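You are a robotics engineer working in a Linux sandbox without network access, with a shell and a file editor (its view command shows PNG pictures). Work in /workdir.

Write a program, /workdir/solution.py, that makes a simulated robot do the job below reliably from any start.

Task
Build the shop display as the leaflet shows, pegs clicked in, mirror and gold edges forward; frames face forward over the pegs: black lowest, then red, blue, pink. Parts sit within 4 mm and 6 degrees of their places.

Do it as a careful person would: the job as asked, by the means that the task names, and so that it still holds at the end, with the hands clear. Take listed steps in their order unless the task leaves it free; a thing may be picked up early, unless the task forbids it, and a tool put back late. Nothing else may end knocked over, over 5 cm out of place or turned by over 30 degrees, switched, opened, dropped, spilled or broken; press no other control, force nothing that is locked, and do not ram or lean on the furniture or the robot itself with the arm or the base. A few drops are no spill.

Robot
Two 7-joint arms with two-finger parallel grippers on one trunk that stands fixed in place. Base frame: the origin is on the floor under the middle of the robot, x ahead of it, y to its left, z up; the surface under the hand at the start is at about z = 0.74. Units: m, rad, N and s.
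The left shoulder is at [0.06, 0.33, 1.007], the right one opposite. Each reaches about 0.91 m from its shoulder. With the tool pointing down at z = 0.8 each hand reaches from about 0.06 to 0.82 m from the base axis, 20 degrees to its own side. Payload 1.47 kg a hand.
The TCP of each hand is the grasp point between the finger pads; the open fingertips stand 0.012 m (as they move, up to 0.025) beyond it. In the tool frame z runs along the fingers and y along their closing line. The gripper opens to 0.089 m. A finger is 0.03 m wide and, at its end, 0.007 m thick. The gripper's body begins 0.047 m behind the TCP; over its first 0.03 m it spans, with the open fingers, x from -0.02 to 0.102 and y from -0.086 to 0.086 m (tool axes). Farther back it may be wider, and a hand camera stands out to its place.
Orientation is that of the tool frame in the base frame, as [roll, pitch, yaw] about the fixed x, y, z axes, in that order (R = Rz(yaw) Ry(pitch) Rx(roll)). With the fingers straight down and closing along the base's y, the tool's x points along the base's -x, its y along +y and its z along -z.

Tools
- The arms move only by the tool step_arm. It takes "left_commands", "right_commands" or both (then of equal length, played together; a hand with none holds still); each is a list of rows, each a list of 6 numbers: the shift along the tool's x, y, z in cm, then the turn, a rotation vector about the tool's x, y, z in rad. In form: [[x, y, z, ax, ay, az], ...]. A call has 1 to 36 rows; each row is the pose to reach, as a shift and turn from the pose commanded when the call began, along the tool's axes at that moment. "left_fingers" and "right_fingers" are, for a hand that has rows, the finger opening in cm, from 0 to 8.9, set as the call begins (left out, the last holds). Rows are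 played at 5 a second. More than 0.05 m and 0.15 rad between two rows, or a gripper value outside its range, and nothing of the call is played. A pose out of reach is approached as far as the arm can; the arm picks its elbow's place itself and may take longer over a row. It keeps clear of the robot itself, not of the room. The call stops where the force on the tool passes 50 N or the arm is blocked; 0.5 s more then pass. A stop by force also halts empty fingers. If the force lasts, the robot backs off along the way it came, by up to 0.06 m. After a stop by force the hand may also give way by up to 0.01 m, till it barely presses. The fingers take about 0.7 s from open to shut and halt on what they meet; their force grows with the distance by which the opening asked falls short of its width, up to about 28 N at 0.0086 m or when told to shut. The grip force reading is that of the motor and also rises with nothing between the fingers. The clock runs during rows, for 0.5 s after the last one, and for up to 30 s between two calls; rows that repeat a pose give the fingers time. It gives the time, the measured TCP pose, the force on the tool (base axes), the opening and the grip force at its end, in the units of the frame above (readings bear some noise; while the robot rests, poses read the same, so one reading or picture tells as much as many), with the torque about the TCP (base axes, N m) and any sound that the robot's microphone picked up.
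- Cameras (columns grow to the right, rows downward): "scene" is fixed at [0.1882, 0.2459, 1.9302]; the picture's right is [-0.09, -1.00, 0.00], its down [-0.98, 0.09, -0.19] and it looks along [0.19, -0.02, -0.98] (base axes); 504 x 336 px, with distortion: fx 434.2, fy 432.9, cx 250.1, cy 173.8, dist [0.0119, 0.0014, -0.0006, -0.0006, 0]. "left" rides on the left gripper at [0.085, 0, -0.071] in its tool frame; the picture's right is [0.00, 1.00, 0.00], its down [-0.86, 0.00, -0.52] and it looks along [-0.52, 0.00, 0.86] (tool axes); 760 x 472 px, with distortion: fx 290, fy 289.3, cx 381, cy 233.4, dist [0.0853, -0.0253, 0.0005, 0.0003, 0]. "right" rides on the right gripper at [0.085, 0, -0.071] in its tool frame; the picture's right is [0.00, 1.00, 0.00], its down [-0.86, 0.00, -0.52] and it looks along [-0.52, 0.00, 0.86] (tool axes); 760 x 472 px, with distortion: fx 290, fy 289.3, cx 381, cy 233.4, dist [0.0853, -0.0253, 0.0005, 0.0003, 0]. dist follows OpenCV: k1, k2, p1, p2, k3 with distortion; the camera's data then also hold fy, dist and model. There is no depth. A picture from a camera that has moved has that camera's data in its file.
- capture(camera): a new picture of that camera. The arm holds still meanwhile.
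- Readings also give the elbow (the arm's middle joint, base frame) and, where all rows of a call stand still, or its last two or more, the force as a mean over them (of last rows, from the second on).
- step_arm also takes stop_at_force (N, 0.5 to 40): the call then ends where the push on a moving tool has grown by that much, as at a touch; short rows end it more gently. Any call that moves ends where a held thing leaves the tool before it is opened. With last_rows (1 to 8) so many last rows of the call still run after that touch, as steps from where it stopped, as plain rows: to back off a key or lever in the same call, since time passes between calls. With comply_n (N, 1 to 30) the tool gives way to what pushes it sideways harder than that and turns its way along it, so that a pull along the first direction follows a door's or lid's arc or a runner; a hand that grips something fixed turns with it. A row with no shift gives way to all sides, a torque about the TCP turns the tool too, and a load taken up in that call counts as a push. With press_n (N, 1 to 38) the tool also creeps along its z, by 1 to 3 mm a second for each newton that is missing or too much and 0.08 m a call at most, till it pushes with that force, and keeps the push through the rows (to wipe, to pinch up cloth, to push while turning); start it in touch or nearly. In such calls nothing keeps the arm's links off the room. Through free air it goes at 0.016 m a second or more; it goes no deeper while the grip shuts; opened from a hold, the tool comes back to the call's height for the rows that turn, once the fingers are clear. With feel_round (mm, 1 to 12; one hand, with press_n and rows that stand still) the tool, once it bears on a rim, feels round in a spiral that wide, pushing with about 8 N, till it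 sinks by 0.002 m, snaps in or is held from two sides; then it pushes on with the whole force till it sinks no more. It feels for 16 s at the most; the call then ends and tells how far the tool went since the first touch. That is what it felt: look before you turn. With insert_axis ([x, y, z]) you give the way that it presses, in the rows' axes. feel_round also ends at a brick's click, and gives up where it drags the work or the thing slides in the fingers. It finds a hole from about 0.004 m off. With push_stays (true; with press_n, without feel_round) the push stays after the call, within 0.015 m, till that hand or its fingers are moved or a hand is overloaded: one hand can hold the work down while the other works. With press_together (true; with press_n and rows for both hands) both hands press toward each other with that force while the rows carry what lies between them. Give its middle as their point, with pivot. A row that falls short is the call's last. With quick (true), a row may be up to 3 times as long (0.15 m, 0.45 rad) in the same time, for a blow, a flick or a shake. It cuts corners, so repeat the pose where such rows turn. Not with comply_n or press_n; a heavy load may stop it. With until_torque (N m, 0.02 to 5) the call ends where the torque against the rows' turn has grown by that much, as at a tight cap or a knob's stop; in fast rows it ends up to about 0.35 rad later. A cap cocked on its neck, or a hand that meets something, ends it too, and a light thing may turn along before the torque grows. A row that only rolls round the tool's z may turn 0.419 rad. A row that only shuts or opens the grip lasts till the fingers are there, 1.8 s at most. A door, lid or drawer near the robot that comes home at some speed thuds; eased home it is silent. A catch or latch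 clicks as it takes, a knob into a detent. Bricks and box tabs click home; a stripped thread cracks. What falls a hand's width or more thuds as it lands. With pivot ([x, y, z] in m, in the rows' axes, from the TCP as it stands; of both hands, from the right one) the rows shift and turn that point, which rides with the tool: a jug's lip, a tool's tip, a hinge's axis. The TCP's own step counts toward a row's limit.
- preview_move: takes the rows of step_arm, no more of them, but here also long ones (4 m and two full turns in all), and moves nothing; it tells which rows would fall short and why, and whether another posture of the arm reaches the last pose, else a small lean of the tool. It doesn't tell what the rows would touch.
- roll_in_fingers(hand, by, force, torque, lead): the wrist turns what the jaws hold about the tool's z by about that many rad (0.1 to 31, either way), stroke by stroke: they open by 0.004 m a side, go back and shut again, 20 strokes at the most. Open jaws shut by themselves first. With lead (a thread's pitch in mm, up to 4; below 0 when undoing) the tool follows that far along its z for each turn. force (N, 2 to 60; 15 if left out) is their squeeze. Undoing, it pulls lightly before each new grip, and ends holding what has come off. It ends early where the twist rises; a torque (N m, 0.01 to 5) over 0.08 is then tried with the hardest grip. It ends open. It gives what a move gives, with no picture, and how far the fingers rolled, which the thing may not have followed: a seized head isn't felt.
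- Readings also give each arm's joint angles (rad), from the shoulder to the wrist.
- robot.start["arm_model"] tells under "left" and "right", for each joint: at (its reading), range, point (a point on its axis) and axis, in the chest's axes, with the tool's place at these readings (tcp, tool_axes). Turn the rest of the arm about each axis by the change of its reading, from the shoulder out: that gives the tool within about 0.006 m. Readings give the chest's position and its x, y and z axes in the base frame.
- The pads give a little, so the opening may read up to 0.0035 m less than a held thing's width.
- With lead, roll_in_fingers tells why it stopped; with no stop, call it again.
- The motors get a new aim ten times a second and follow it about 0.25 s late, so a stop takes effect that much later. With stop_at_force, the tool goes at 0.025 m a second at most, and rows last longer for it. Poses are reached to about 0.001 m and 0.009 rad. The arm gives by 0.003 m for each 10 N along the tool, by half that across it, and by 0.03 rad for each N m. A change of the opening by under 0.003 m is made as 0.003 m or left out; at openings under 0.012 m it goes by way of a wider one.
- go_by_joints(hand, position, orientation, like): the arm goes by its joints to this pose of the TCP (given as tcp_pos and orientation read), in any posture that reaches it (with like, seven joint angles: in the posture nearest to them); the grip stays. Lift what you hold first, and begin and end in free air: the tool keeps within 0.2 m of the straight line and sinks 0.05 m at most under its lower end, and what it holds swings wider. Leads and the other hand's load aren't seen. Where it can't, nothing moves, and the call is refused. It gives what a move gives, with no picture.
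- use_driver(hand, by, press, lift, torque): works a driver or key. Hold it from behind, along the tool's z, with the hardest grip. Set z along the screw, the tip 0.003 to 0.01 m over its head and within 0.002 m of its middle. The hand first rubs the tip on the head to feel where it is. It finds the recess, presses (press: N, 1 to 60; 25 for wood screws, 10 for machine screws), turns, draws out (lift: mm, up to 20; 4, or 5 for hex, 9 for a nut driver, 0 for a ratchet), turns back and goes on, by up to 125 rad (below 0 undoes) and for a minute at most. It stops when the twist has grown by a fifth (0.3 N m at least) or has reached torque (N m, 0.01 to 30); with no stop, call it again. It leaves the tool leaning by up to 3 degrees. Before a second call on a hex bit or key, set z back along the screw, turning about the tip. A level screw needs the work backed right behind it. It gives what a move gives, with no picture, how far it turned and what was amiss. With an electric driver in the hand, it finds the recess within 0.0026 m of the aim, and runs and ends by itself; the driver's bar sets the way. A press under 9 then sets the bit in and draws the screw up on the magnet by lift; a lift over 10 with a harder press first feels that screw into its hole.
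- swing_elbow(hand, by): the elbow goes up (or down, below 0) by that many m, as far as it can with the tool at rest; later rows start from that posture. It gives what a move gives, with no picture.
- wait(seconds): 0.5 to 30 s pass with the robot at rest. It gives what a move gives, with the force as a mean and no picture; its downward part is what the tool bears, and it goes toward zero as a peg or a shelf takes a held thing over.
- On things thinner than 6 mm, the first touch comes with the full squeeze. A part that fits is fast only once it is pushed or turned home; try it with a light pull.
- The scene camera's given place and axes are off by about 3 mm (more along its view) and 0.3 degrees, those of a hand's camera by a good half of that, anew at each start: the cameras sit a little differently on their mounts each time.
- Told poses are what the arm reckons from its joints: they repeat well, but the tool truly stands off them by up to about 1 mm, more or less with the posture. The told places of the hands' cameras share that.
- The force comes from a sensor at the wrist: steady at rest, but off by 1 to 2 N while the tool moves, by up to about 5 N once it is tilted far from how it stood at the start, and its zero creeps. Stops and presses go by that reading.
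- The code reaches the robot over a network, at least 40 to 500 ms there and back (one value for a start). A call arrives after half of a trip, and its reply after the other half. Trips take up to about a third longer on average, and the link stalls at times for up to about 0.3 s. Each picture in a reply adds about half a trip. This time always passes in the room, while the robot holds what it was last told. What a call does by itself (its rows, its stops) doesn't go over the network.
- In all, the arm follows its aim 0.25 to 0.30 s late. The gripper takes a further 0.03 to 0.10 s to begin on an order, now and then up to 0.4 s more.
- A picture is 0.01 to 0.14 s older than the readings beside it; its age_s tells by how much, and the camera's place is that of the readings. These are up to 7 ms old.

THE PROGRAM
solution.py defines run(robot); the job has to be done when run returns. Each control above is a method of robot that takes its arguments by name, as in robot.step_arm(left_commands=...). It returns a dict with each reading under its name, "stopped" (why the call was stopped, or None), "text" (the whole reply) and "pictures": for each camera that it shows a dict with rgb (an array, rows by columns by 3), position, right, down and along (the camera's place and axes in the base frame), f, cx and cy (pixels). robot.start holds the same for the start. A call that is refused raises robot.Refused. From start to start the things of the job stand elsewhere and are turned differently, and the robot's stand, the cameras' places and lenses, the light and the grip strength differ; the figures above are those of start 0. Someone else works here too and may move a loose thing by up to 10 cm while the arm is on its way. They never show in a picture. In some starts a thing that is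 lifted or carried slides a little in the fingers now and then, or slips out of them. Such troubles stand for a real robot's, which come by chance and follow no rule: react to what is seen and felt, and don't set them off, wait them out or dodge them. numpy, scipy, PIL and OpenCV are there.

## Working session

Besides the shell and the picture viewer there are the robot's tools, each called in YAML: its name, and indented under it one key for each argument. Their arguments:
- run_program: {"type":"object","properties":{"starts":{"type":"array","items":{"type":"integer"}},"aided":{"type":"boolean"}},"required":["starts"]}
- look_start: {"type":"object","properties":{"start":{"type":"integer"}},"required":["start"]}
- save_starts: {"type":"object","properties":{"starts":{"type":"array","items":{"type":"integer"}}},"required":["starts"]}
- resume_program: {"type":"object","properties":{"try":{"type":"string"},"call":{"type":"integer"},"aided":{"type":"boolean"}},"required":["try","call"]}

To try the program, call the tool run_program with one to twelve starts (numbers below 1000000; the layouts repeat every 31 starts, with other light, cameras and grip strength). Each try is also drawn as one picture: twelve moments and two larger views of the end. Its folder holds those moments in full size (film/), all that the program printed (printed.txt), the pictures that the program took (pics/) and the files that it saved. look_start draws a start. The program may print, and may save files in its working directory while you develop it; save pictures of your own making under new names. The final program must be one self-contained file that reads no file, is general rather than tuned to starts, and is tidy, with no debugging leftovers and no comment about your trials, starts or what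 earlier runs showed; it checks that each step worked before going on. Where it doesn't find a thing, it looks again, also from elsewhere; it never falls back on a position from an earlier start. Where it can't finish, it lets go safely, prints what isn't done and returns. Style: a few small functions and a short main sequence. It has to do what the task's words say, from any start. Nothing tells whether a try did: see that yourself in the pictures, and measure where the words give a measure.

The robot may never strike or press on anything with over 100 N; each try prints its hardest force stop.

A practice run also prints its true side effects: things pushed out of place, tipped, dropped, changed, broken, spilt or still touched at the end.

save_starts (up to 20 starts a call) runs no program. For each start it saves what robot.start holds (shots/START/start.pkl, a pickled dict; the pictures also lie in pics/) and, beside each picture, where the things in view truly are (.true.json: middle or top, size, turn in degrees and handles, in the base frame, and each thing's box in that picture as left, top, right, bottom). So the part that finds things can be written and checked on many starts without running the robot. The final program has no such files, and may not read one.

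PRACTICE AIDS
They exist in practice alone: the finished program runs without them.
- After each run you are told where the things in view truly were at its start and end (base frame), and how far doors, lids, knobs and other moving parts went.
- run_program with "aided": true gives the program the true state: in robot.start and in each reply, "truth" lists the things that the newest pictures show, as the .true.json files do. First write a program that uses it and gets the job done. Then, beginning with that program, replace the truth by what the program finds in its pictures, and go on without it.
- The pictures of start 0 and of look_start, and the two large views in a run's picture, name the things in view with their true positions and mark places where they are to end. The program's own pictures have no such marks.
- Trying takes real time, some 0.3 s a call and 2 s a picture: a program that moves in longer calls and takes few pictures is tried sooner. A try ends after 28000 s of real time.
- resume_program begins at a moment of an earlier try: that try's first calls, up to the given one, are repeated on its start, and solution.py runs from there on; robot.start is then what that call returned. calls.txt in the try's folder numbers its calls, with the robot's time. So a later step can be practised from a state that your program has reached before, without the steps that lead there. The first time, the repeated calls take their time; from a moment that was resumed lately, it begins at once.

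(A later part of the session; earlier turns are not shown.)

```bash
cd /workdir && cat src/a_geometry.py src/b_vision.py
```

```text
"""Builds the shop display of the leaflet from the parts on the bench.

Every part, rack and gripper is a set of painted boxes. The same boxes serve to find a part in the
pictures, to measure its pose, and to keep the arms clear. Poses are 4 x 4 matrices; shapes are in mm.
"""
import contextlib
import functools
import itertools
import math
from dataclasses import dataclass, field, replace

import cv2
import numpy as np
from scipy.spatial.transform import Rotation

MM = 0.001
TABLE = 0.74
X, Y, Z = np.eye(3)
RANDOM = np.random.default_rng(0)


# ---------------------------------------------------------------- poses and boxes

def pose(at=(0, 0, 0), turn=(0, 0, 0)):
    at, turn = np.broadcast_arrays(np.array(at, float), np.array(turn, float))
    result = np.zeros(at.shape[:-1] + (4, 4))
    result[..., :3, :3] = Rotation.from_rotvec(turn.reshape(-1, 3).copy()).as_matrix().reshape(at.shape + (3,))
    result[..., :3, 3], result[..., 3, 3] = at, 1
    return result


def pose_of(x, y, z, at):
    result = np.eye(4)
    result[:3] = np.transpose([x, y, z, at])
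    return result


def turn_about(point, turn):
    return pose(point) @ pose(turn=turn) @ pose(-np.asarray(point))


def turn_of(poses):
    return Rotation.from_matrix(poses[..., :3, :3]).as_rotvec()


def place(poses, points):
    """Points of a body in the outer frame, for one pose or many."""
    if np.ndim(points) == 1:
        return poses[..., :3, :3] @ points + poses[..., :3, 3]
    return points @ poses[..., :3, :3].swapaxes(-1, -2) + poses[..., None, :3, 3]


def length(vectors):
    return np.linalg.norm(vectors, axis=-1)


def unit(vectors):
    return vectors / (length(vectors)[..., None] + 1e-12)


inverse = np.linalg.inv
BOX = np.dtype([('pose', float, (4, 4)), ('half', float, 3), ('paint', 'U8')])
SIGNS = np.array(list(itertools.product((-1, 1), repeat=3)))


def box(paint, *spans):
    """A box from its spans along x, y and z; a single number stands for a span about zero."""
    ends = np.array([span if np.ndim(span) else (-span, span) for span in spans]) * MM
    return np.array([(pose(ends.mean(1)), np.ptp(ends, axis=1) / 2, paint)], BOX)


def wire(paint, points, deep, wide):
    """Bars from point to point, so deep along y and so wide across."""
    bars = []
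    for a, b in zip(np.array(points[:-1]), np.array(points[1:])):
        along = unit(b - a)
        across = unit(np.cross(along, Y))
        bars.append((pose_of(along, np.cross(across, along), across, (a + b) / 2 * MM),
                     np.array([length(b - a), deep, wide]) / 2 * MM, paint))
    return np.array(bars, BOX)


def cylinder(paint, radius, span, sides=8):
    half = math.pi / sides
    slab = box(paint, radius * math.cos(half), radius * math.sin(half), span)
    return moved(slab, pose(turn=np.outer(np.arange(sides // 2) * 2 * half, Z))).ravel()


def moved(boxes, poses):
    placed = poses[..., None, :, :] @ boxes['pose']
    result = np.broadcast_to(boxes, placed.shape[:-2]).copy()
    result['pose'] = placed
    return result


def joined(groups):
    return np.concatenate([np.zeros(0, BOX), *groups])


def corners(boxes):
    return place(boxes['pose'], SIGNS * boxes['half'][..., None, :])


def cast(origin, rays, boxes):
    """For each ray: how far along it the first box is met, which box that is, and its normal there."""
    axes, half = boxes['pose'][:, :3, :3], boxes['half'].T[..., None].astype('f4')
    start = np.einsum('mi,mij->jm', origin - boxes['pose'][:, :3, 3], axes)[..., None].astype('f4')
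    ways = (axes.transpose(2, 0, 1) @ rays.T + 1e-9).astype('f4')
    middle, spread = -start / ways, half / np.abs(ways)
    enters, leaves = middle - spread, (middle + spread).min(0)
    enter = enters.max(0)
    enter[(enter > leaves) | (enter < 0)] = np.inf
    first, each = enter.argmin(0), np.arange(len(rays))
    normals = axes[first, :, enters[:, first, each].argmax(0)]
    return enter[first, each], first, -normals * np.sign((normals * rays).sum(1))[:, None]


def clearance(bodies, obstacles, enough=0.03):
    """For each row of boxes, its gap to the obstacles (below zero where they overlap)."""
    centres, axes = obstacles['pose'][:, :3, 3], obstacles['pose'][:, :3, :3]
    points = bodies['pose'][..., :3, 3]
    local = points.reshape(-1, 3) @ axes - np.einsum('mi,mij->mj', centres, axes)[:, None]
    rough = (np.abs(local) - obstacles['half'][:, None]).max(2) - length(bodies['half']).ravel()
    other, own = np.nonzero(rough < enough)
    gaps = np.full(bodies.size, enough)
    for chunk in range(0, len(own), 20000):
        pairs = slice(chunk, chunk + 20000)
        a, b = bodies.ravel()[own[pairs]], obstacles[other[pairs]]
        u, v = a['pose'][:, :3, :3], b['pose'][:, :3, :3]
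        rows_u, rows_v = u.swapaxes(1, 2), v.swapaxes(1, 2)
        lines = np.concatenate([rows_u, rows_v, unit(np.cross(rows_u[:, :, None], rows_v[:, None]).reshape(-1, 9, 3))], 1)
        apart = np.abs(lines @ (a['pose'][:, :3, 3:] - b['pose'][:, :3, 3:]))
        apart -= np.abs(lines @ u) @ a['half'][..., None] + np.abs(lines @ v) @ b['half'][..., None]
        np.minimum.at(gaps, own[pairs], np.where(length(lines) > 0.5, apart[..., 0], -1).max(1))
    return gaps.reshape(bodies.shape).min(-1)


class Shape:
    """Boxes, with points along their edges that the pictures are compared with."""

    def __init__(self, *groups):
        self.boxes = joined(groups)
        self.corners = corners(self.boxes).reshape(-1, 3)
        self.centre = (self.corners.min(0) + self.corners.max(0)) / 2
        self.size = length(np.ptp(self.corners, axis=0))
        edges = []
        for frame, half, paint in self.boxes:
            for axis in np.flatnonzero(half > 1.9 * MM):
                count = math.ceil(math.sqrt(half[axis] / self.size * 250))
                along = np.outer((np.arange(count) + 0.5) / count * 2 - 1, frame[:3, axis] * half[axis])
                for signs in SIGNS[SIGNS[:, axis] > 0] * (np.arange(3) != axis):
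                    inward = -frame[:3, :3] @ (signs * np.minimum(half, self.size / 30))
                    edges += [(point, frame[:3, axis], frame[:3, :3] @ signs, inward, paint)
                              for point in place(frame, signs * half) + along]
        edges = np.array(edges, [(name, float, 3) for name in ('at', 'along', 'out', 'in')] + [('paint', 'U8')])
        local = place(inverse(self.boxes['pose']), edges['at'] + 0.2 * MM * edges['out'])
        self.edges = RANDOM.permutation(edges[~(np.abs(local) < self.boxes['half'][:, None]).all(2).any(0)])


# ---------------------------------------------------------------- the parts
# Axes as in the finished display: x to the viewer's right, y to the back, z up, from the middle of the foot.

def side_panel():
    treads = [box('navy', 2.5, (50 * k - 111, 50 * k - 61), (0, 34 + 28 * k)) for k in range(4)]
    tabs = [box('navy', 2.5, (50 * k - 96, 50 * k - 76), (34 + 28 * k, 39 + 28 * k)) for k in range(4)]
    prongs = [box('navy', 2.5, span, (126, 150)) for span in ((89, 97.5), (102.5, 111))]
    return Shape(*treads, *tabs, box('navy', 2.5, (89, 111), (0, 126)), *prongs)


def spectacles(paint):
    angles = np.linspace(0, 2 * math.pi, 13)
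    rim = np.c_[34.4 + 25.1 * np.cos(angles), -1.4 + 1.9 * np.cos(angles), 23.3 + 21.6 * np.sin(angles)]
    front = ((rim, 2.5), ([(0, -4.2, 34.8), (10, -3.1, 32.1)], 2.9), ([(57, 0.4, 31.4), (68, 3.6, 31.4)], 4.3))
    inner = [(-66, 6.2, 32.4), (15.9, 6.4, 32.3), (32, 6.6, 25.3), (55.7, 6.4, 2)]
    outer = [(66, 6.2, 32.4), (-15.7, 17.8, 32.3), (-31, 20.1, 25.3), (-54.6, 23.3, 2)]
    return Shape(*(wire(paint, np.multiply(points, (side, 1, 1)), 3.6, wide) for side in (-1, 1) for points, wide in front),
                 wire(paint, inner, 2, 3.8), wire(paint, outer, 2, 3.8))


PLINTH = Shape(box('wood', 98, 128, (0, 20)), box('shade', 50.3, (-118.3, -113.7), (20, 20.1)),
               *(box('shade', (x - 2.8, x + 2.8), (-102.3, 120.3), (20, 20.1)) for x in (-78, 78)))
PANEL = side_panel()
SHELF = Shape(box('white', 90, (-22.5, 24), (0, 5)), box('gold', 90, (-24, -22.5), (0, 5)),
              box('shade', 2.7, (-13.7, -8.3), (-0.1, 5.1)),
              *(box('shade', (x - 2.9, x + 2.9), 10.4, (-0.1, 5.1)) for x in (-78, 78)))
PEG = Shape(cylinder('gold', 3.1, (0, 5)), cylinder('gold', 6.7, (5, 17.5)), cylinder('gold', 5.5, (17, 21)))
MIRROR = Shape(box('white', 90, 2, (0, 100)), box('white', 30, 2, (100, 112)), box('glass', 71, (-2.1, -2), (16, 94)))
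HEADER = Shape(box('teal', 75, 6, (0, 40)))
PLATE = Shape(box('red', 50, 2, (0, 34)))
FRAMES = {paint: spectacles(paint) for paint in ('black', 'red', 'blue', 'pink')}

RAILS = Shape(*(box('grey', (x - 6, x + 6), 150, (0, 12)) for x in (-50, 50)))
PANEL_RACK = Shape(box('grey', 37, 120, (0, 17)))
MIRROR_RACK = Shape(box('grey', (-200, 100), (-87, 13), (0, 17)))
DISH = Shape(box('purple', 25, 25, (0, 15)))
LEAFLET = Shape(moved(box('white', 212, (0, 4), (0, 300)), pose(turn=-0.496 * X)))


def tip_of(opening):
    """How far the fingertips stand beyond the TCP."""
    return -0.0305 + math.sqrt(0.055 ** 2 - (opening / 2 - 0.009) ** 2)


def fingers(opening):
    tip, pad = tip_of(opening) / MM, opening / 2 / MM
    return joined(box('black', 14.8, sorted((side * pad, side * (pad + thick))), span)
                  for side in (-1, 1) for thick, span in ((7.5, (tip - 17.5, tip)), (8.5, (tip - 38, tip - 17.5))))


def gripper(opening):
    """Fingers, knuckles, body and camera in the tool frame."""
    tip, pad = tip_of(opening) / MM, opening / 2 / MM
    links = [box('black', 15, sorted((side * pad, side * out)), span) for side in (-1, 1)
             for out, span in ((pad + 20, (tip - 52, tip - 38)), (59 + 0.65 * pad, (-95, tip - 52)))]
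    return joined([fingers(opening), *links, box('white', (-22, 28), 52, (-95, -47)), box('white', 38, 45, (-160, -95)),
                   box('black', (28, 105), 17, (-110, -58))])


# ---------------------------------------------------------------- seeing

ANY = (-9, -9, 369, 369)
PAINTS = {  # Ranges of hue (degrees), saturation and brightness: from, wholly from, wholly to, to.
    'table': [((125, 140, 158, 167), (0.15, 0.27, 0.6, 0.7), (0.15, 0.25, 2, 2))],
    'teal': [((161, 170, 190, 198), (0.2, 0.33, 2, 2), (0.06, 0.14, 2, 2)),
             ((152, 160, 190, 198), (0.56, 0.68, 2, 2), (0.06, 0.14, 2, 2))],
    'navy': [((180, 200, 242, 255), (0.1, 0.2, 2, 2), (0.02, 0.08, 0.68, 0.8))],
    'blue': [((175, 212, 245, 258), (0.28, 0.45, 2, 2), (0.12, 0.22, 2, 2))],
    'red': [((-16, -8, 12, 26), (0.25, 0.52, 2, 2), (0.15, 0.28, 2, 2))],
    'pink': [((-40, -25, 8, 25), (0.06, 0.17, 0.42, 0.55), (0.36, 0.52, 2, 2))],
    'gold': [((36, 42, 65, 95), (0.28, 0.45, 2, 2), (0.14, 0.26, 2, 2))],
    'wood': [((18, 25, 41, 48), (0.2, 0.3, 0.8, 2), (0.12, 0.3, 2, 2))],
    'purple': [((250, 265, 300, 315), (0.25, 0.4, 2, 2), (0.06, 0.14, 2, 2))],
    'white': [(ANY, (-1, -1, 0.17, 0.27), (0.5, 0.72, 2, 2))],
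    'grey': [(ANY, (-1, -1, 0.16, 0.28), (-1, -1, 0.7, 0.85))],
    'black': [(ANY, (-1, -1, 0.36, 0.52), (-1, -1, 0.17, 0.42))],
    'shade': [(ANY, (-1, -1, 2, 2), (-1, -1, 0.35, 0.7))],
    'glass': [(ANY, (-1, -1, 2, 2), (-1, -1, 0.5, 0.7))]}


class View:
    """A picture freed of its distortion, with the pose of its camera and the robot's boxes at that time."""

    def __init__(self, picture, camera, robot_boxes, gain):
        self.camera, self.robot_boxes, self.gain, self.known = camera, robot_boxes, gain, {}
        self.focal, self.middle = np.array([picture['f'], picture['fy']]), np.array([picture['cx'], picture['cy']]) - 0.5
        self.lens = np.r_[np.c_[np.diag(self.focal), self.middle], [Z]]
        whole = np.dstack([picture['rgb'], np.full(picture['rgb'].shape[:2], 255)]).astype(np.uint8)
        flat = cv2.undistort(whole, self.lens, np.array(picture['dist'], float))
        self.rgb, self.valid = cv2.GaussianBlur(flat[..., :3], (0, 0), 0.5), (flat[..., 3] == 255).astype(np.uint8)
        self.hsv = cv2.cvtColor(self.rgb, cv2.COLOR_RGB2HSV_FULL)

    def project(self, points):
        local = (points - self.camera[:3, 3]) @ self.camera[:3, :3]
        return local[..., :2] / np.maximum(local[..., 2:], 0.005) * self.focal + self.middle, local[..., 2]

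    def rays(self, pixels):
        return np.c_[(pixels - self.middle) / self.focal, np.ones(len(pixels))] @ self.camera[:3, :3].T

    def likeness(self, paint):
        """How much each pixel looks like this paint, from 0 to 255."""
        if paint not in self.known:
            level, ramp, layers = np.arange(256) / 256, (0, 255, 255, 0), []
            for hue, saturation, brightness in PAINTS[paint]:
                table = np.dstack([np.interp((level * 360 - hue[0]) % 360 + hue[0] + 1e-6, hue, ramp),
                                   np.interp(level, saturation, ramp), np.interp(level * self.gain, brightness, ramp)])
                h, s, v = cv2.split(cv2.LUT(self.hsv, table.astype(np.uint8)))
                layers.append(np.minimum(np.minimum(h, s), v))
            self.known[paint] = np.max(layers, 0) * self.valid
        return self.known[paint]

    def cover(self, boxes):
        mask = np.zeros_like(self.valid)
        for pixels, depth in zip(*self.project(corners(boxes))):
            if depth.max() > 0.005:
                cv2.fillConvexPoly(mask, cv2.convexHull(np.rint(pixels).astype(np.int32)), 1)
        return grown(mask, 2)

    def evidence(self, paints, others):
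        """Likeness to each paint, without the pixels that other things account for."""
        told = self.cover(self.robot_boxes) * 255
        for paint in set(others['paint']):
            told = np.maximum(told, self.cover(others[others['paint'] == paint]) * self.likeness(paint))
        return np.array([cv2.subtract(self.likeness(paint), grown(told, 1)) for paint in paints])


def grown(image, pixels):
    return cv2.dilate(image, np.ones((2 * pixels + 1,) * 2, np.uint8))


def sample(image, pixels):
    return cv2.remap(image, pixels.astype('f4'), None, cv2.INTER_LINEAR) if len(pixels) else np.zeros(pixels.shape[:2])


@dataclass
class Play:
    """How far a thing may be off: within a plane (shift, turn) and out of it (lift, tilt)."""
    shift: float
    turn: float
    lift: float = 1 * MM
    tilt: float = 0.004
    normal: np.ndarray = field(default_factory=Z.copy)

    def spread(self):
        along, zero = np.outer(self.normal, self.normal), np.zeros((3, 3))
        across = np.eye(3) - along
        return np.block([[self.shift * across + self.lift * along, zero], [zero, self.turn * along + self.tilt * across]])


def nudged(poses, pivot, steps):
    centre = place(poses, pivot)
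    return pose(centre + steps[..., :3], steps[..., 3:]) @ pose(-centre) @ poses


class Search:
    """Finds poses that put a shape's paints inside its edges, and not outside them."""

    def __init__(self, shape, views, others):
        edges = shape.edges[shape.edges['paint'] != 'glass'][:200]
        paints, self.paint = np.unique(edges['paint'], return_inverse=True)
        self.shape, self.views = shape, views
        self.points = np.stack([edges['at'] + edges['in'], edges['at'] + edges['out'] * max(2.5 * MM, shape.size / 40)], 1)
        self.sharp = [view.evidence(paints, others) for view in views]
        self.soft = [np.array([cv2.blur(layer, (5, 5)) for layer in layers]) for layers in self.sharp]

    def score(self, poses, images, count):
        points = self.points[:count].reshape(-1, 3)
        points, total = np.c_[points, np.ones(len(points))].T.astype('f4'), 0
        weights = np.tile(np.float32([1, -0.7]), points.shape[1] // 2)
        for view, layers in zip(self.views, images):
            rows = (view.lens @ inverse(view.camera)[:3] @ poses).astype('f4').swapaxes(0, 1)
            u, v, depth = rows @ points
            depth = np.maximum(depth, 0.005)
            v = np.clip(v / depth, 0, layers.shape[1] - 1) + np.repeat(self.paint[:count], 2).astype('f4') * layers.shape[1]
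            total = total + cv2.remap(np.concatenate(layers), u / depth, v, cv2.INTER_NEAREST) @ weights
        return total

    def guesses(self, resting, inside):
        """Poses like the resting ones, turned anyhow, with a point of the shape on a pixel of its paint."""
        main, count = np.bincount(self.paint).argmax(), 24000 // len(self.views)
        found = [resting[:1]]
        for view, layers in zip(self.views, self.sharp):
            pixels = np.argwhere(layers[main] > 100)[:, ::-1]
            if len(pixels):
                poses = pose(turn=np.outer(RANDOM.uniform(0, 2 * math.pi, count), Z)) @ RANDOM.choice(resting, count)
                own = place(poses, RANDOM.choice(self.points[self.paint == main, :1], count))[:, 0]
                rays, eye = view.rays(RANDOM.choice(pixels, count)), view.camera[:3, 3]
                poses[:, :3, 3] += eye + rays * ((own[:, 2] - eye[2]) / np.minimum(rays[:, 2], -0.01))[:, None] - own
                found.append(poses[inside(place(poses, self.shape.centre))])
        return np.concatenate(found)

    def distinct(self, poses, scores, count):
        """The best poses, leaving out those that are nearly the same as a better one."""
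        marks, left, picked = place(poses, self.points[:12, 0]), np.argsort(-scores), []
        while len(left) and len(picked) < count:
            picked.append(left[0])
            left = left[length(marks[left] - marks[left[0]]).max(1) > max(5 * MM, self.shape.size / 25)]
        return poses[picked]

    def climb(self, poses, play, keep):
        """The best poses reached from these by ever smaller random steps, best first."""
        poses = poses[np.argsort(-self.score(poses, self.soft, 24))[:2500]]
        poses = self.distinct(poses, self.score(poses, self.soft, 80), keep)
        for stage in range(10):
            steps = RANDOM.normal(size=(len(poses), 24 + 4 * stage, 6)) @ play.spread() * 0.72 ** stage
            steps *= RANDOM.random(steps.shape[:2])[..., None] * (np.arange(steps.shape[1]) > 0)[:, None]
            tries = nudged(poses[:, None], self.shape.centre, steps)
            scores = self.score(tries.reshape(-1, 4, 4), self.soft if stage < 6 else self.sharp, 80 + 13 * stage)
            scores = scores.reshape(len(poses), -1)
            poses = self.distinct(tries[np.arange(len(poses)), scores.argmax(1)], scores.max(1), max(3, len(poses) * 0.72))
        return poses


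class Outline:
    """The edges of a shape that show in a view, and what lies on their two sides."""

    def __init__(self, view, shape, where, others):
        edges = shape.edges[:800]
        pixels, depth = view.project(place(where, edges['at']))
        along, out = (view.project(place(where, edges['at'] + 1e-4 * edges[way]))[0] - pixels for way in ('along', 'out'))
        normals = unit(along[:, ::-1] * (1, -1))
        normals *= np.where((normals * out).sum(1) < 0, -1, 1)[:, None]
        keep = (depth > 0.03) & (length(along) * depth > 0.006)
        keep &= sample(view.valid, pixels[:, None] + normals[:, None] * [[-4], [4]]).min(1) > 0
        others = joined([others, view.robot_boxes])
        spots = view.project(corners(others))[0]
        near = (spots.max(1) > pixels.min(0) - 2).all(1) & (spots.min(1) < pixels.max(0) + 2).all(1)
        boxes, eye = joined([moved(shape.boxes, where), others[near]]), view.camera[:3, 3]
        keep[keep] = cast(eye, view.rays(pixels[keep]), boxes)[0] > depth[keep] - 0.8 * MM
        pixels, normals, depth = pixels[keep], normals[keep], depth[keep]
        paint, own, upness, hidden = [], [], [], False
        for side in (-1.2, 1.2):
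            far, which, normal = cast(eye, view.rays(pixels + side * normals), boxes)
            paint.append(np.where(np.isinf(far), 'table', boxes['paint'][which]))
            own.append(np.isfinite(far) & (which < len(shape.boxes)))
            upness.append(np.where(np.isinf(far), 1, normal[:, 2]))
            hidden = hidden | (~own[-1] & (far < depth - 2 * MM))
        same, step = paint[0] == paint[1], upness[0] - upness[1]
        shows = own[0] & ~hidden & (~same | (np.abs(step) > 0.6))
        self.view, self.at, self.normals = view, edges['at'][keep][shows], normals[shows]
        self.inner, self.outer = paint[0][shows], np.where(own[1], paint[1], '')[shows]
        self.crease = (same * np.sign(step))[shows, None]

    def measure(self, where, reach):
        """For each edge point: the pixel where the edge is seen, and how clearly."""
        view, offsets = self.view, np.arange(-2 * reach - 3, 2 * reach + 4) / 2
        pixels = view.project(place(where, self.at))[0]
        lines = pixels[:, None] + self.normals[:, None] * offsets[:, None]
        colours = sample(view.rgb, lines).astype(float)
        slope = length(colours[:, 4:-2] - colours[:, 2:-4])
        darkens = np.sign(colours[:, :-6].sum(2) - colours[:, 6:].sum(2))
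        fits = np.zeros_like(slope)
        for paint in set(self.inner) | set(self.outer) - {''}:
            like = sample(view.likeness(paint), lines) / 255
            before, after = like[:, :-6], like[:, 6:]
            inner = np.where(self.crease, (darkens == self.crease) * np.minimum(before, after) * 0.6, before - after)
            fits = np.maximum(fits, (self.inner == paint)[:, None] * inner)
            fits = np.maximum(fits, (self.outer == paint)[:, None] * (self.crease == 0) * (after - before))
        offsets = offsets[3:-3]
        best = (np.sqrt(slope) * fits * np.exp(-(offsets / reach) ** 2)).argmax(1)
        centre, each = offsets[best], np.arange(len(best))
        for _ in range(3):
            weights = slope ** 2 * np.exp(-(offsets - centre[:, None]) ** 2 / 1.5) + 1e-9
            centre = weights @ offsets / weights.sum(1)
        clear = np.minimum(1, 2.5 * fits[each, best]) * np.clip(slope[each, best] / 6 - 0.5, 0, 1)
        return pixels + self.normals * centre[:, None], clear

    def errors(self, where, seen, pivot):
        """How far the seen edges are from the shape's, and how that changes with a small step of the shape."""
        view, points = self.view, place(where, self.at)
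        pixels, depth = view.project(points)
        by_shift = np.c_[self.normals * view.focal, -(self.normals * (pixels - view.middle)).sum(1)] / depth[:, None]
        by_shift = by_shift @ view.camera[:3, :3].T
        return ((seen - pixels) * self.normals).sum(1), np.c_[by_shift, np.cross(points - place(where, pivot), by_shift)]


@dataclass
class Fit:
    pose: np.ndarray
    matched: float = 0.0
    expected: int = 0

    @property
    def share(self):
        return self.matched / (self.expected + 4)

    @property
    def worth(self):
        return self.share * self.matched


def fit(shape, views, others, start, play, guess=None, pivot=None):
    """Lays the shape's edges on those in the views, keeping within the play about the guess."""
    where, guess = start, start if guess is None else guess
    pivot, stiffness = shape.centre if pivot is None else pivot, inverse(play.spread() @ play.spread())
    for stage, reach in enumerate((7, 4, 3, 3)):
        if stage % 2 == 0:
            outlines = [o for o in (Outline(view, shape, where, others) for view in views) if len(o.at) > 3]
        if not outlines:
            return Fit(start)
        seen, clear = zip(*(o.measure(where, reach) for o in outlines))
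        clear = np.concatenate(clear)
        for scale in np.geomspace(reach * 0.7, reach * 0.3, 4):
            errors, slopes = map(np.concatenate, zip(*(o.errors(where, s, pivot) for o, s in zip(outlines, seen))))
            weights = clear / (1 + (errors / scale) ** 2) ** 2
            weights *= 6 * min(1, 60 / (weights.sum() + 1e-9))
            off = np.r_[place(where, pivot) - place(guess, pivot), turn_of(where @ inverse(guess))]
            step = np.linalg.solve(slopes.T * weights @ slopes + stiffness, slopes.T @ (weights * errors) - stiffness @ off)
            where = nudged(where, pivot, step)
    return Fit(where, (clear * np.exp(-(errors / 1.5) ** 2)).sum(), len(clear))


def calibrated(mount, views, opening):
    """The camera's true pose on its hand, from where the open fingers show in views taken in the tool frame."""
    shape, play = Shape(fingers(opening)), Play(1.8 * MM, 0.002, 1.8 * MM, 0.002)
    found = Fit(np.eye(4))
    for _ in range(2):
        found = fit(shape, views, gripper(opening)[4:8], found.pose, play, np.eye(4), mount[:3, 3])
    return inverse(found.pose) @ mount if found.share > 0.5 else mount


def best_fit(shape, views, others, starts, play):
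    return max((fit(shape, views, others, start, play) for start in starts), key=lambda found: found.worth)


def turned_round(shape, where):
    return nudged(where, shape.centre, np.r_[0, 0, 0, math.pi * Z])


def refit(shape, views, others, starts, play, roam):
    """The fit at the first of these poses, unless one within the roaming play of any of them is clearly better."""
    near = fit(shape, views, others, starts[0], play)
    steps = RANDOM.normal(size=(300, len(starts), 6)) @ roam.spread()
    poses = Search(shape, views, others).climb(nudged(np.array(starts), shape.centre, steps).reshape(-1, 4, 4), roam, 12)
    far = best_fit(shape, views, others, poses[:2], play)
    return far if far.worth > 1.15 * near.worth + 0.5 else near


def find(shape, views, others, resting, play, inside):
    """Looks for a shape wherever its centre is inside, in poses like the resting ones."""
    search = Search(shape, views, others)
    poses = search.climb(search.guesses(resting, inside), replace(play, shift=shape.size / 4, turn=0.6), 48)
    return best_fit(shape, views, others, [*poses[:3], turned_round(shape, poses[0])], play)


def bench_outline(views):
    """The corners of the green top, from where the views show it."""
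    xs, ys = np.meshgrid(np.arange(0.1, 1.2, 0.005), np.arange(-0.7, 1.1, 0.005))
    cells = np.dstack([xs, ys, np.full_like(xs, TABLE)])
    green = np.any([sample(view.likeness('table') * (view.hsv[..., 1] > 80), view.project(cells)[0]) > 128 for view in views], 0)
    pieces = cv2.connectedComponents(cv2.erode(green.astype(np.uint8), np.ones((3, 3), np.uint8)))[1]
    largest = np.bincount(pieces[pieces > 0]).argmax()
    return cv2.convexHull(cells[pieces == largest][:, :2].astype('f4'))[:, 0]


def within(outline, points):
    """How far the points lie inside a convex outline."""
    inward = unit((np.roll(outline, -1, 0) - outline)[:, ::-1] * (-1, 1))
    return (points[..., :2] @ inward.T - (outline * inward).sum(1)).min(-1)
```

```bash
cd /workdir && cat src/c_arms.py src/d_parts.py
```

```text
# ---------------------------------------------------------------- the arms

class Trouble(Exception):
    """A step has not worked."""


class NoWay(Trouble):
    """A hand can't get to a pose."""


class Chain:
    """The joints of one arm: where they put the tool, and which angles reach a pose."""
    EASY = np.array([1.1, -0.3, -0.7, 2.0, 0, 1.3, 0])
    PULL = np.array([0, 0.15, 0.08, 0, 0.05, 0, 0])

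    def __init__(self, model, chest):
        self.zero = np.array(model['at'])
        self.points, self.axes = place(chest, np.array(model['point'])), unit(model['axis'] @ chest[:3, :3].T)
        self.tool = chest @ pose(model['tcp'], turn_of(np.transpose(model['tool_axes'])))
        self.low, self.high = np.transpose(model['range']) + [[0.15], [-0.15]]
        self.low[3] = 0.5
        self.twists = np.zeros((7, 1, 4, 4))
        self.twists[:, 0, :3] = np.dstack([np.cross(np.eye(3), self.axes[:, None]), np.cross(self.points, self.axes)])

    def forward(self, joints):
        """The tool's pose, and a point and the axis of each joint."""
        angles = (joints - self.zero).T[..., None, None]
        turns = np.eye(4) + np.sin(angles) * self.twists + (1 - np.cos(angles)) * (self.twists @ self.twists)
        frames = np.stack(list(itertools.accumulate(turns, np.matmul)), 1)
        points, axes = (np.einsum('njab,jb->nja', frames[..., :3, :3], v) for v in (self.points, self.axes))
        return frames[:, -1] @ self.tool, points + frames[..., :3, 3], axes

    def solve(self, tools, near=None):
        """Angles with the elbow up, and whether they reach each pose with room left in all joints."""
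        joints = np.broadcast_to(self.EASY if near is None else near, (len(tools), 7)).copy()
        for stage in range(24):
            now, points, axes = self.forward(joints)
            errors = np.c_[(tools - now)[:, :3, 3], 0.3 * (tools - now)[:, :3, 2]]
            slopes = np.dstack([np.cross(axes, now[:, None, :3, 3] - points), 0.3 * np.cross(axes, now[:, None, :3, 2])])
            drift = self.PULL * (self.EASY - joints) * (near is None and stage < 16)
            left = errors[..., None] - slopes.swapaxes(1, 2) @ drift[..., None]
            steps = (slopes @ np.linalg.solve(slopes.swapaxes(1, 2) @ slopes + 4e-4 * np.eye(6), left))[..., 0] + drift
            steps /= np.maximum(1, np.abs(steps).max(1, keepdims=True) / 0.5)
            joints = np.clip(joints + steps, self.low, self.high)
        roll = np.arctan2((np.cross(now[:, :3, 0], tools[:, :3, 0]) * axes[:, 6]).sum(1), (now * tools)[:, :3, 0].sum(1))
        joints[:, 6] = (joints[:, 6] + roll + math.pi) % (2 * math.pi) - math.pi
        return joints, (length(errors) < 1.5 * MM) & (np.abs(joints[:, 6]) < self.high[6])

    def links(self, joints):
        """Cubes along the arm from the shoulder to the gripper."""
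        tools, points, _ = self.forward(joints)
        upper, lower = np.linspace(points[:, 1], points[:, 3], 3), np.linspace(points[:, 3], points[:, 4], 5)[1:]
        cubes = joined(box('white', half, half, half) for half in (60, 60, 65, 60, 55, 50, 52, 45, 40))
        centres = np.stack([*upper, *lower, place(tools, -0.25 * Z), place(tools, -0.19 * Z)], 1)
        cubes = np.tile(cubes, (len(joints), 1))
        cubes['pose'][..., :3, 3] = centres
        return cubes


def straight(start, end, step):
    turn = turn_of(inverse(start) @ end)
    count = math.ceil(max(length((end - start)[:3, 3]) / step, length(turn) / min(0.12, 4 * step), 1))
    shares = np.linspace(0, 1, count + 1)[1:, None]
    return pose(shares * (end - start)[:3, 3]) @ start @ pose(turn=shares * turn)


def offset(a, b, point=np.zeros(3)):
    """How far a point of a body lies apart in two poses, and the angle between them."""
    return length(place(a, point) - place(b, point)), length(turn_of(inverse(a) @ b))


class Arm:
    """One arm with its gripper and camera. Rows count from the commanded pose, which is kept as its aim."""
    GIVE = 0.4 * MM

    def __init__(self, robot, side):
        self.robot, self.side, self.sign = robot, side, 1 if side == 'left' else -1
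        start, picture = robot.start, robot.start['pictures'][side]
        self.chain = Chain(start['arm_model'][side], pose_of(*start['chest axes'], start['chest position']))
        self.read(start)
        self.aim, self.gain, self.held, self.grip = self.pose, 1, None, None
        self.mount = inverse(self.pose) @ pose_of(*(picture[key] for key in ('right', 'down', 'along', 'position')))
        self.home = pointing_down(0.33, 0.6 * self.sign, 1.1)

    def read(self, reply):
        at, angles, joints, self.width, force = (reply[f'{self.side}_{name}'] for name in (
            'tcp_pos', 'orientation', 'joint angles', 'gripper_width', 'force'))
        self.pose = pose(at, Rotation.from_euler('xyz', angles).as_rotvec())
        self.joints, self.force = np.array(joints), np.array(force)

    def hand(self):
        """The gripper and what it holds, in the tool frame."""
        load = [moved(self.held.kind.shape.boxes, self.grip)] if self.held else []
        return joined([gripper(self.width), *load])

    def boxes(self):
        return joined([moved(self.hand(), self.pose), self.chain.links(self.joints[None])[0]])

    def play(self, poses, opening=None, **options):
        """Goes through the poses and gives the last reply. Raises Trouble if the load is lost on the way."""
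        if opening is not None:
            options[f'{self.side}_fingers'] = 100 * min(opening, 0.089)
        for first in range(0, len(poses), 36):
            steps = inverse(self.aim) @ poses[first:first + 36]
            options[f'{self.side}_commands'] = np.c_[100 * steps[:, :3, 3], turn_of(steps)].tolist()
            reply = self.robot.step_arm(**options)
            self.read(reply)
            self.aim = self.pose if reply['stopped'] else self.aim @ steps[-1]
            if reply['stopped']:
                break
        if self.held:
            self.check_load(reply)
        return reply

    def check_load(self, reply):
        if 'left the tool' in reply['text']:
            self.read(self.robot.wait(seconds=1))
        thing, thing.pose = self.held, self.pose @ self.grip
        if self.width < 1.5 * MM:
            self.held, thing.fallen, thing.lost = None, True, True
            raise Trouble(f'the {thing.kind.name} slipped out of the fingers')

    def slide(self, goal, step=0.015, **options):
        return self.play(straight(self.aim, goal, step), **options)

    def shift(self, by, step=0.015, **options):
        return self.slide(pose(by) @ self.aim, step, **options)

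    def set_fingers(self, opening):
        return self.play(np.array([self.aim] * 2), opening)

    def feel_down(self, force):
        """Presses down and feels round for the opening; then eases off until the hand no longer presses."""
        idle, down = self.force[2], (-self.aim[2, :3]).tolist()
        reply = self.play(np.array([self.aim] * 5), press_n=force, feel_round=3, insert_axis=down)
        if not reply['stopped']:
            self.shift(max(0, self.force[2] - idle) * self.GIVE * Z)
            self.aim = self.pose
        return reply

    def route(self, goal, obstacles):
        """Poses along the lowest arch to the goal that keeps clear of the obstacles, or None."""
        first, (last, reached) = self.chain.solve(self.aim[None], self.joints)[0], self.chain.solve(goal[None])
        if not reached[0]:
            return None
        ends, tools, hand = np.r_[first, last], np.array([self.aim, goal]), self.hand()
        t = np.linspace(0, 1, 49)[:, None]
        blend = np.array([math.comb(5, k) for k in range(6)]) * t ** np.arange(6) * (1 - t) ** np.arange(5, -1, -1)
        for rise in (0, 0.03, 0.06, 0.1, 0.15, 0.2, 0.27, 0.35):
            raised = pose(np.outer(np.maximum(0, tools[:, 2, 3].min() + rise - tools[:, 2, 3]), Z)) @ tools
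            over = np.c_[self.chain.solve(raised, ends)[0][:, :6], ends[:, 6]]
            joints = blend @ np.r_[ends[:1], over[[0, 0, 1, 1]], ends[1:]]
            path = self.chain.forward(joints)[0]
            gaps = clearance(np.hstack([moved(hand, path), self.chain.links(joints)]), obstacles)
            away = np.array([sum(offset(path, end) * np.array([[1], [0.1]])) for end in tools])
            if (gaps >= np.minimum(0.02, (gaps[[0, -1], None] - 2 * MM + 0.15 * away).min(0))).all():
                rows = (offset(path[:-1], path[1:]) / np.array([[0.044], [0.13]])).max(0)
                rows = np.r_[0, np.cumsum(rows * (1 + 1.5 * np.exp(-away.min(0)[1:] / 0.03)))]
                marks = np.linspace(0, rows[-1], math.ceil(rows[-1]) + 2)[1:]
                poses = self.chain.forward(np.transpose([np.interp(marks, rows, angles) for angles in joints.T]))[0]
                return np.r_[poses, goal[None]]
        return None

    def picture(self):
        return self.robot.capture(camera=self.side)['pictures'][self.side]

    def view(self, picture, tool, in_the_way=()):
        return View(picture, tool @ self.mount, joined([moved(gripper(self.width)[:-1], tool), *in_the_way]), self.gain)

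    def calibrate(self, pictures):
        """Takes the camera's brightness from the green top and its true mount from the open fingers."""
        red, green, blue = np.concatenate([picture['rgb'][::4, ::4].reshape(-1, 3) for picture in pictures]).T.astype(float)
        self.gain = (160 / np.percentile(green[(green > 1.35 * red) & (green > 1.05 * blue) & (green > 50)], 75)) ** 0.8
        self.mount = calibrated(self.mount, [View(picture, self.mount, joined([]), self.gain) for picture in pictures], self.width)


def pointing_down(x, y, z, pitch=0):
    return pose((x, y, z), (math.pi + pitch) * Y)


# ---------------------------------------------------------------- how each part is held and where it goes

GRASP = np.dtype([('tool', float, (4, 4)), ('entry', float, (4, 4)), ('at', float, 3), ('width', float), ('opening', float),
                  ('cost', float), ('taking', BOX, 15), ('leaving', BOX, 15)])
RELEASE = 7 * MM


def swept_hand(width, opening):
    """The room that the gripper needs to go from one opening to the other."""
    hand = joined([gripper(opening), fingers(width)])
    hand['half'][6:11] += 2 * MM
    return hand


def pinches(at, across, down, width, depth, cost=0, tilts=(0, 22, -22, 45, -45, 62, -62), lean=(0, 0, 0), spare=12):
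    """Grasps about a point of a part (mm, degrees): the pads close across it and reach so deep beyond it.

    Each tilt turns the tool about its closing line. With a lean, the fingers come round the part askew, and
    the part turns to them as they close.
    """
    at, width, depth, opening = np.multiply(at, MM), width * MM, depth * MM, min(width + spare, 88) * MM
    grasps = []
    for tilt, side in itertools.product(np.radians(tilts), (1, -1)):
        sin, cos, back = abs(math.sin(tilt)) + 1e-9, math.cos(tilt), np.cross(across, down) * (1 if tilt >= 0 else -1)
        along, edge = cos * down - sin * back, cos * back + sin * down
        corner = at + depth * down + back * (min(depth * cos / sin, 0.03 * cos) - min(depth * sin / cos, 0.03 * sin)) / 2
        tool = pose_of(np.cross(side * across, along), side * across, along, corner - 0.015 * edge - tip_of(width) * along)
        entry = turn_about(at, np.radians(lean)) @ tool
        grasps.append((tool, entry, at, width, opening, cost + tilt ** 2 + length(np.radians(lean)) * 5,
                       moved(swept_hand(width, opening), entry), moved(swept_hand(width, width + RELEASE), tool)))
    return np.array(grasps, GRASP)


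def panel_grasps():
    faces = [pinches(at, X, -Z, 5, depth, cost) for at, depth, cost in (
        ((0, 20, 78), 22, 0), ((0, 20, 80), 12, 0.5), ((0, 64, 100), 20, 1), ((0, -30, 48), 14, 1.5), ((0, 100, 126), 14, 2.5))]
    edges = [pinches(at, across, way * X, width, 1.3, cost, (0, 25, -25, 45, -45)) for way in (1, -1)
             for at, across, width, cost in (((0, -36, 33.5), Z, 67, 1), ((0, 100, 140), Y, 22, 4), ((0, -86, 19.5), Z, 39, 5))]
    return faces + edges


def shelf_grasps():
    deep = [pinches((x, 0, 2.5), Y, way * Z, 48, 9, abs(x) / 50, spare=14) for way in (1, -1) for x in (0, 28, -28, 68, -68)]
    flat = [pinches((x, 0, 2.5), Y, way * Z, 48, 1.3, 2 + abs(x) / 50, (0, 25, -25, 45, -45)) for way in (1, -1) for x in (0, 45, -45)]
    leaning = [pinches((0, 0, 2.5), Y, way * Z, 48, 6, 0.5, (0, 22, -22), (lean, 0, 0), 16) for way in (1, -1) for lean in (10, -10)]
    faces = [pinches((x, -14 * way, 2.5), Z, way * Y, 5, 10, 3, (0, 45, -45)) for way in (1, -1) for x in (0, 55, -55)]
    return deep + flat + leaning + faces


def peg_grasps():
    upright = [pinches((0, 0, 15), across, -Z, 13, depth, cost, (0,)) for across in (X, Y) for depth, cost in ((7.5, 0), (3, 1))]
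    by_stem = [pinches((0, 0, -5), X, -Y, 13, 5.2, 0, (0,))]
    lying = [pinches((0, 0, 11), across, -Y, width, 5.2, cost, (0, 25, -25, 45, -45, 60, -60), (0, lean, 0), 16)
             for across, width, cost in ((X, 13, 0), (Z, 21, 1)) for lean in (0, 22, -22)]
    return upright + by_stem + lying


def mirror_grasps():
    faces = [pinches((x, 0, 88), Y, -Z, 4, 14, abs(x) / 60) for x in (0, 40, -40)]
    ends = [pinches((72 * way, 0, 70), Y, -way * X, 4, 12, 2, (0, 22, -22, 40, -40)) for way in (1, -1)]
    return faces + ends + [pinches((0, 0, 116.5), X, way * Y, 60, 0.8, 2, (0,)) for way in (1, -1)]


def sign_grasps(long, thick, high):
    faces = [pinches((x * long, 0, high - 10), Y, -Z, thick, depth, abs(x) + cost)
             for x in (0, 0.3, -0.3) for depth, cost in ((high - 24, 0), (3, 1.5))]
    leaning = [pinches((x * long, 0, high - 12), Y, -Z, thick, 8, abs(x), (0, 30, -30), (lean, 0, 0), 14 + 0.35 * abs(lean))
               for x in (0, 0.3, -0.3) for lean in (25, -25, 45, -45) if thick > 10]
    edges = [pinches((x * long, 0, high / 2), Z, way * Y, high, thick / 2 - 1.2, 1 + abs(x), (0, 25, -25, 45, -45))
             for x in (0, 0.3, -0.3) for way in (1, -1)]
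    return faces + leaning + edges + [pinches((0.3 * way * long, 0, 8), Y, Z, thick, 6, 2, (0, 45, -45)) for way in (1, -1)]


def frame_grasps():
    top = [pinches((x, y, 30), Y, -Z, width, depth, cost, spare=10)
           for x, y, width, depth, cost in ((32, 5.5, 19, 16, 0.3), (0, 7, 24, 8, 1), (-36, 9.5, 28, 14, 1))]
    end = [pinches((54, 4, 24), Y, -Z, 15.5, 10, -1, (50, 65, 76, -50, -65, -76), spare=10)]
    leaning = [pinches((x, y, 28), Y, -Z, width, 8, 1, (0, 30, -30), (lean, 0, 0), 12 + 0.35 * abs(lean))
               for x, y, width in ((36, 5, 18), (-36, 9.5, 28)) for lean in (25, -25, 45, -45)]
    fallen = [pinches((x, y, 23.3), Z, way * Y, 45.7, depth, 2, (0, 25, -25))
              for x in (34.4, -34.4) for way, y, depth in ((-1, -3, 0.6), (1, -2.5, 5))]
    return top + end + leaning + fallen


@dataclass(eq=False)
class Kind:
    """A sort of thing: its shape, how it can lie, how it is held, and how it goes into its seat."""
    name: str
    shape: Shape
    lies: tuple = ((0, 0, 0),)  # The turns (degrees) in which it rests on the bench.
    twins: tuple = ((0, 0, 0),)  # The turns that leave it as it is.
    grasps: list = ()
    depth: float = 0  # How far it sinks into or over what takes it (mm).
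    sidestep: float = 0  # How far in front of its seat it comes down (mm).
    push: float = 12  # The force to feel it home with; none for what is only set down.
    wobble: float = 0.008  # How much it may stand askew between the pads.
    safe: int = 1  # In how many of its ways to lie it may be put aside.

    def __post_init__(self):
        turns = pose(turn=np.radians(self.lies))
        self.resting = pose(np.outer(TABLE - place(turns, self.shape.corners)[..., 2].min(1), Z)) @ turns
        self.twins = np.array([turn_about(self.shape.centre, turn) for turn in np.radians(self.twins)])
        self.hull = box('grey', *np.c_[self.shape.corners.min(0), self.shape.corners.max(0)] / MM)
        grasps = np.concatenate([np.zeros(0, GRASP), *self.grasps])
        self.grasps = grasps[clearance(grasps['taking'][:, :11], self.shape.boxes, MM) > 0] if len(grasps) else grasps


FLAT, TWO_SIDED = ((90, 0, 0), (-90, 0, 0)), ((0, 0, 0), (0, 0, 180))
KINDS = {kind.name: kind for kind in (
    Kind('plinth', PLINTH),
    Kind('side panel', PANEL, ((0, 90, 0), (0, -90, 0)), grasps=panel_grasps(), depth=12),
    Kind('shelf', SHELF, twins=((0, 0, 0), (0, 180, 0)), grasps=shelf_grasps(), depth=5, sidestep=4),
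    Kind('peg', PEG, FLAT[:1], [(0, 0, turn) for turn in range(0, 360, 30)], peg_grasps(), depth=5),
    Kind('mirror', MIRROR, FLAT, grasps=mirror_grasps(), depth=24),
    Kind('header', HEADER, ((0, 0, 0), FLAT[0]), TWO_SIDED, sign_grasps(150, 12, 40), depth=12),
    Kind('name plate', PLATE, FLAT[:1], TWO_SIDED, sign_grasps(100, 4, 34), depth=10),
    *(Kind(f'{paint} frame', shape, ((0, 0, 0), (90, 0, 0), (-75, 0, 0)), grasps=frame_grasps(), depth=16, push=0, wobble=0.08)
      for paint, shape in FRAMES.items()))}


@dataclass(eq=False)
class Thing:
    kind: Kind
    pose: np.ndarray
    lost: bool = False
    fallen: bool = False

    def __post_init__(self):
        self.shunned = np.zeros((2, len(self.kind.grasps)))

    def boxes(self):
        return moved(self.kind.shape.boxes, self.pose)

    def centre(self):
        return place(self.pose, self.kind.shape.centre)


@dataclass(eq=False)
class Seat:
    """A place in the display, in the plinth's frame, with the seats that bear it and the thing that is in it."""
    kind: Kind
    at: np.ndarray
    on: list
    thing: Thing = None

    def __post_init__(self):
        self.shunned = np.zeros((2, len(self.kind.grasps)))


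def leaflet_seats():
    """The plinth's seat and then all others in the order of the leaflet."""
    def seat(name, at, *on):
        return Seat(KINDS[name], pose(np.multiply(at, MM)), list(on))

    plinth = seat('plinth', (0, 0, 0))
    panels = [seat('side panel', (x, 9, 8), plinth) for x in (78, -78)]
    shelves = [seat('shelf', (0, 50 * k - 77, 42 + 28 * k), *panels) for k in range(4)]
    pegs = [seat('peg', (0, 50 * k - 88, 42 + 28 * k), shelves[k]) for k in range(4)]
    mirror = seat('mirror', (0, 109, 134), *panels)
    signs = [seat('header', (0, 109, 234), mirror), seat('name plate', (0, -116, 10), plinth)]
    frames = [seat(f'{paint} frame', (0, 50 * k - 86.3, 47 + 28 * k), shelves[k], pegs[k]) for k, paint in enumerate(FRAMES)]
    return [plinth, *panels, *shelves, *pegs, mirror, *signs, *frames]
```

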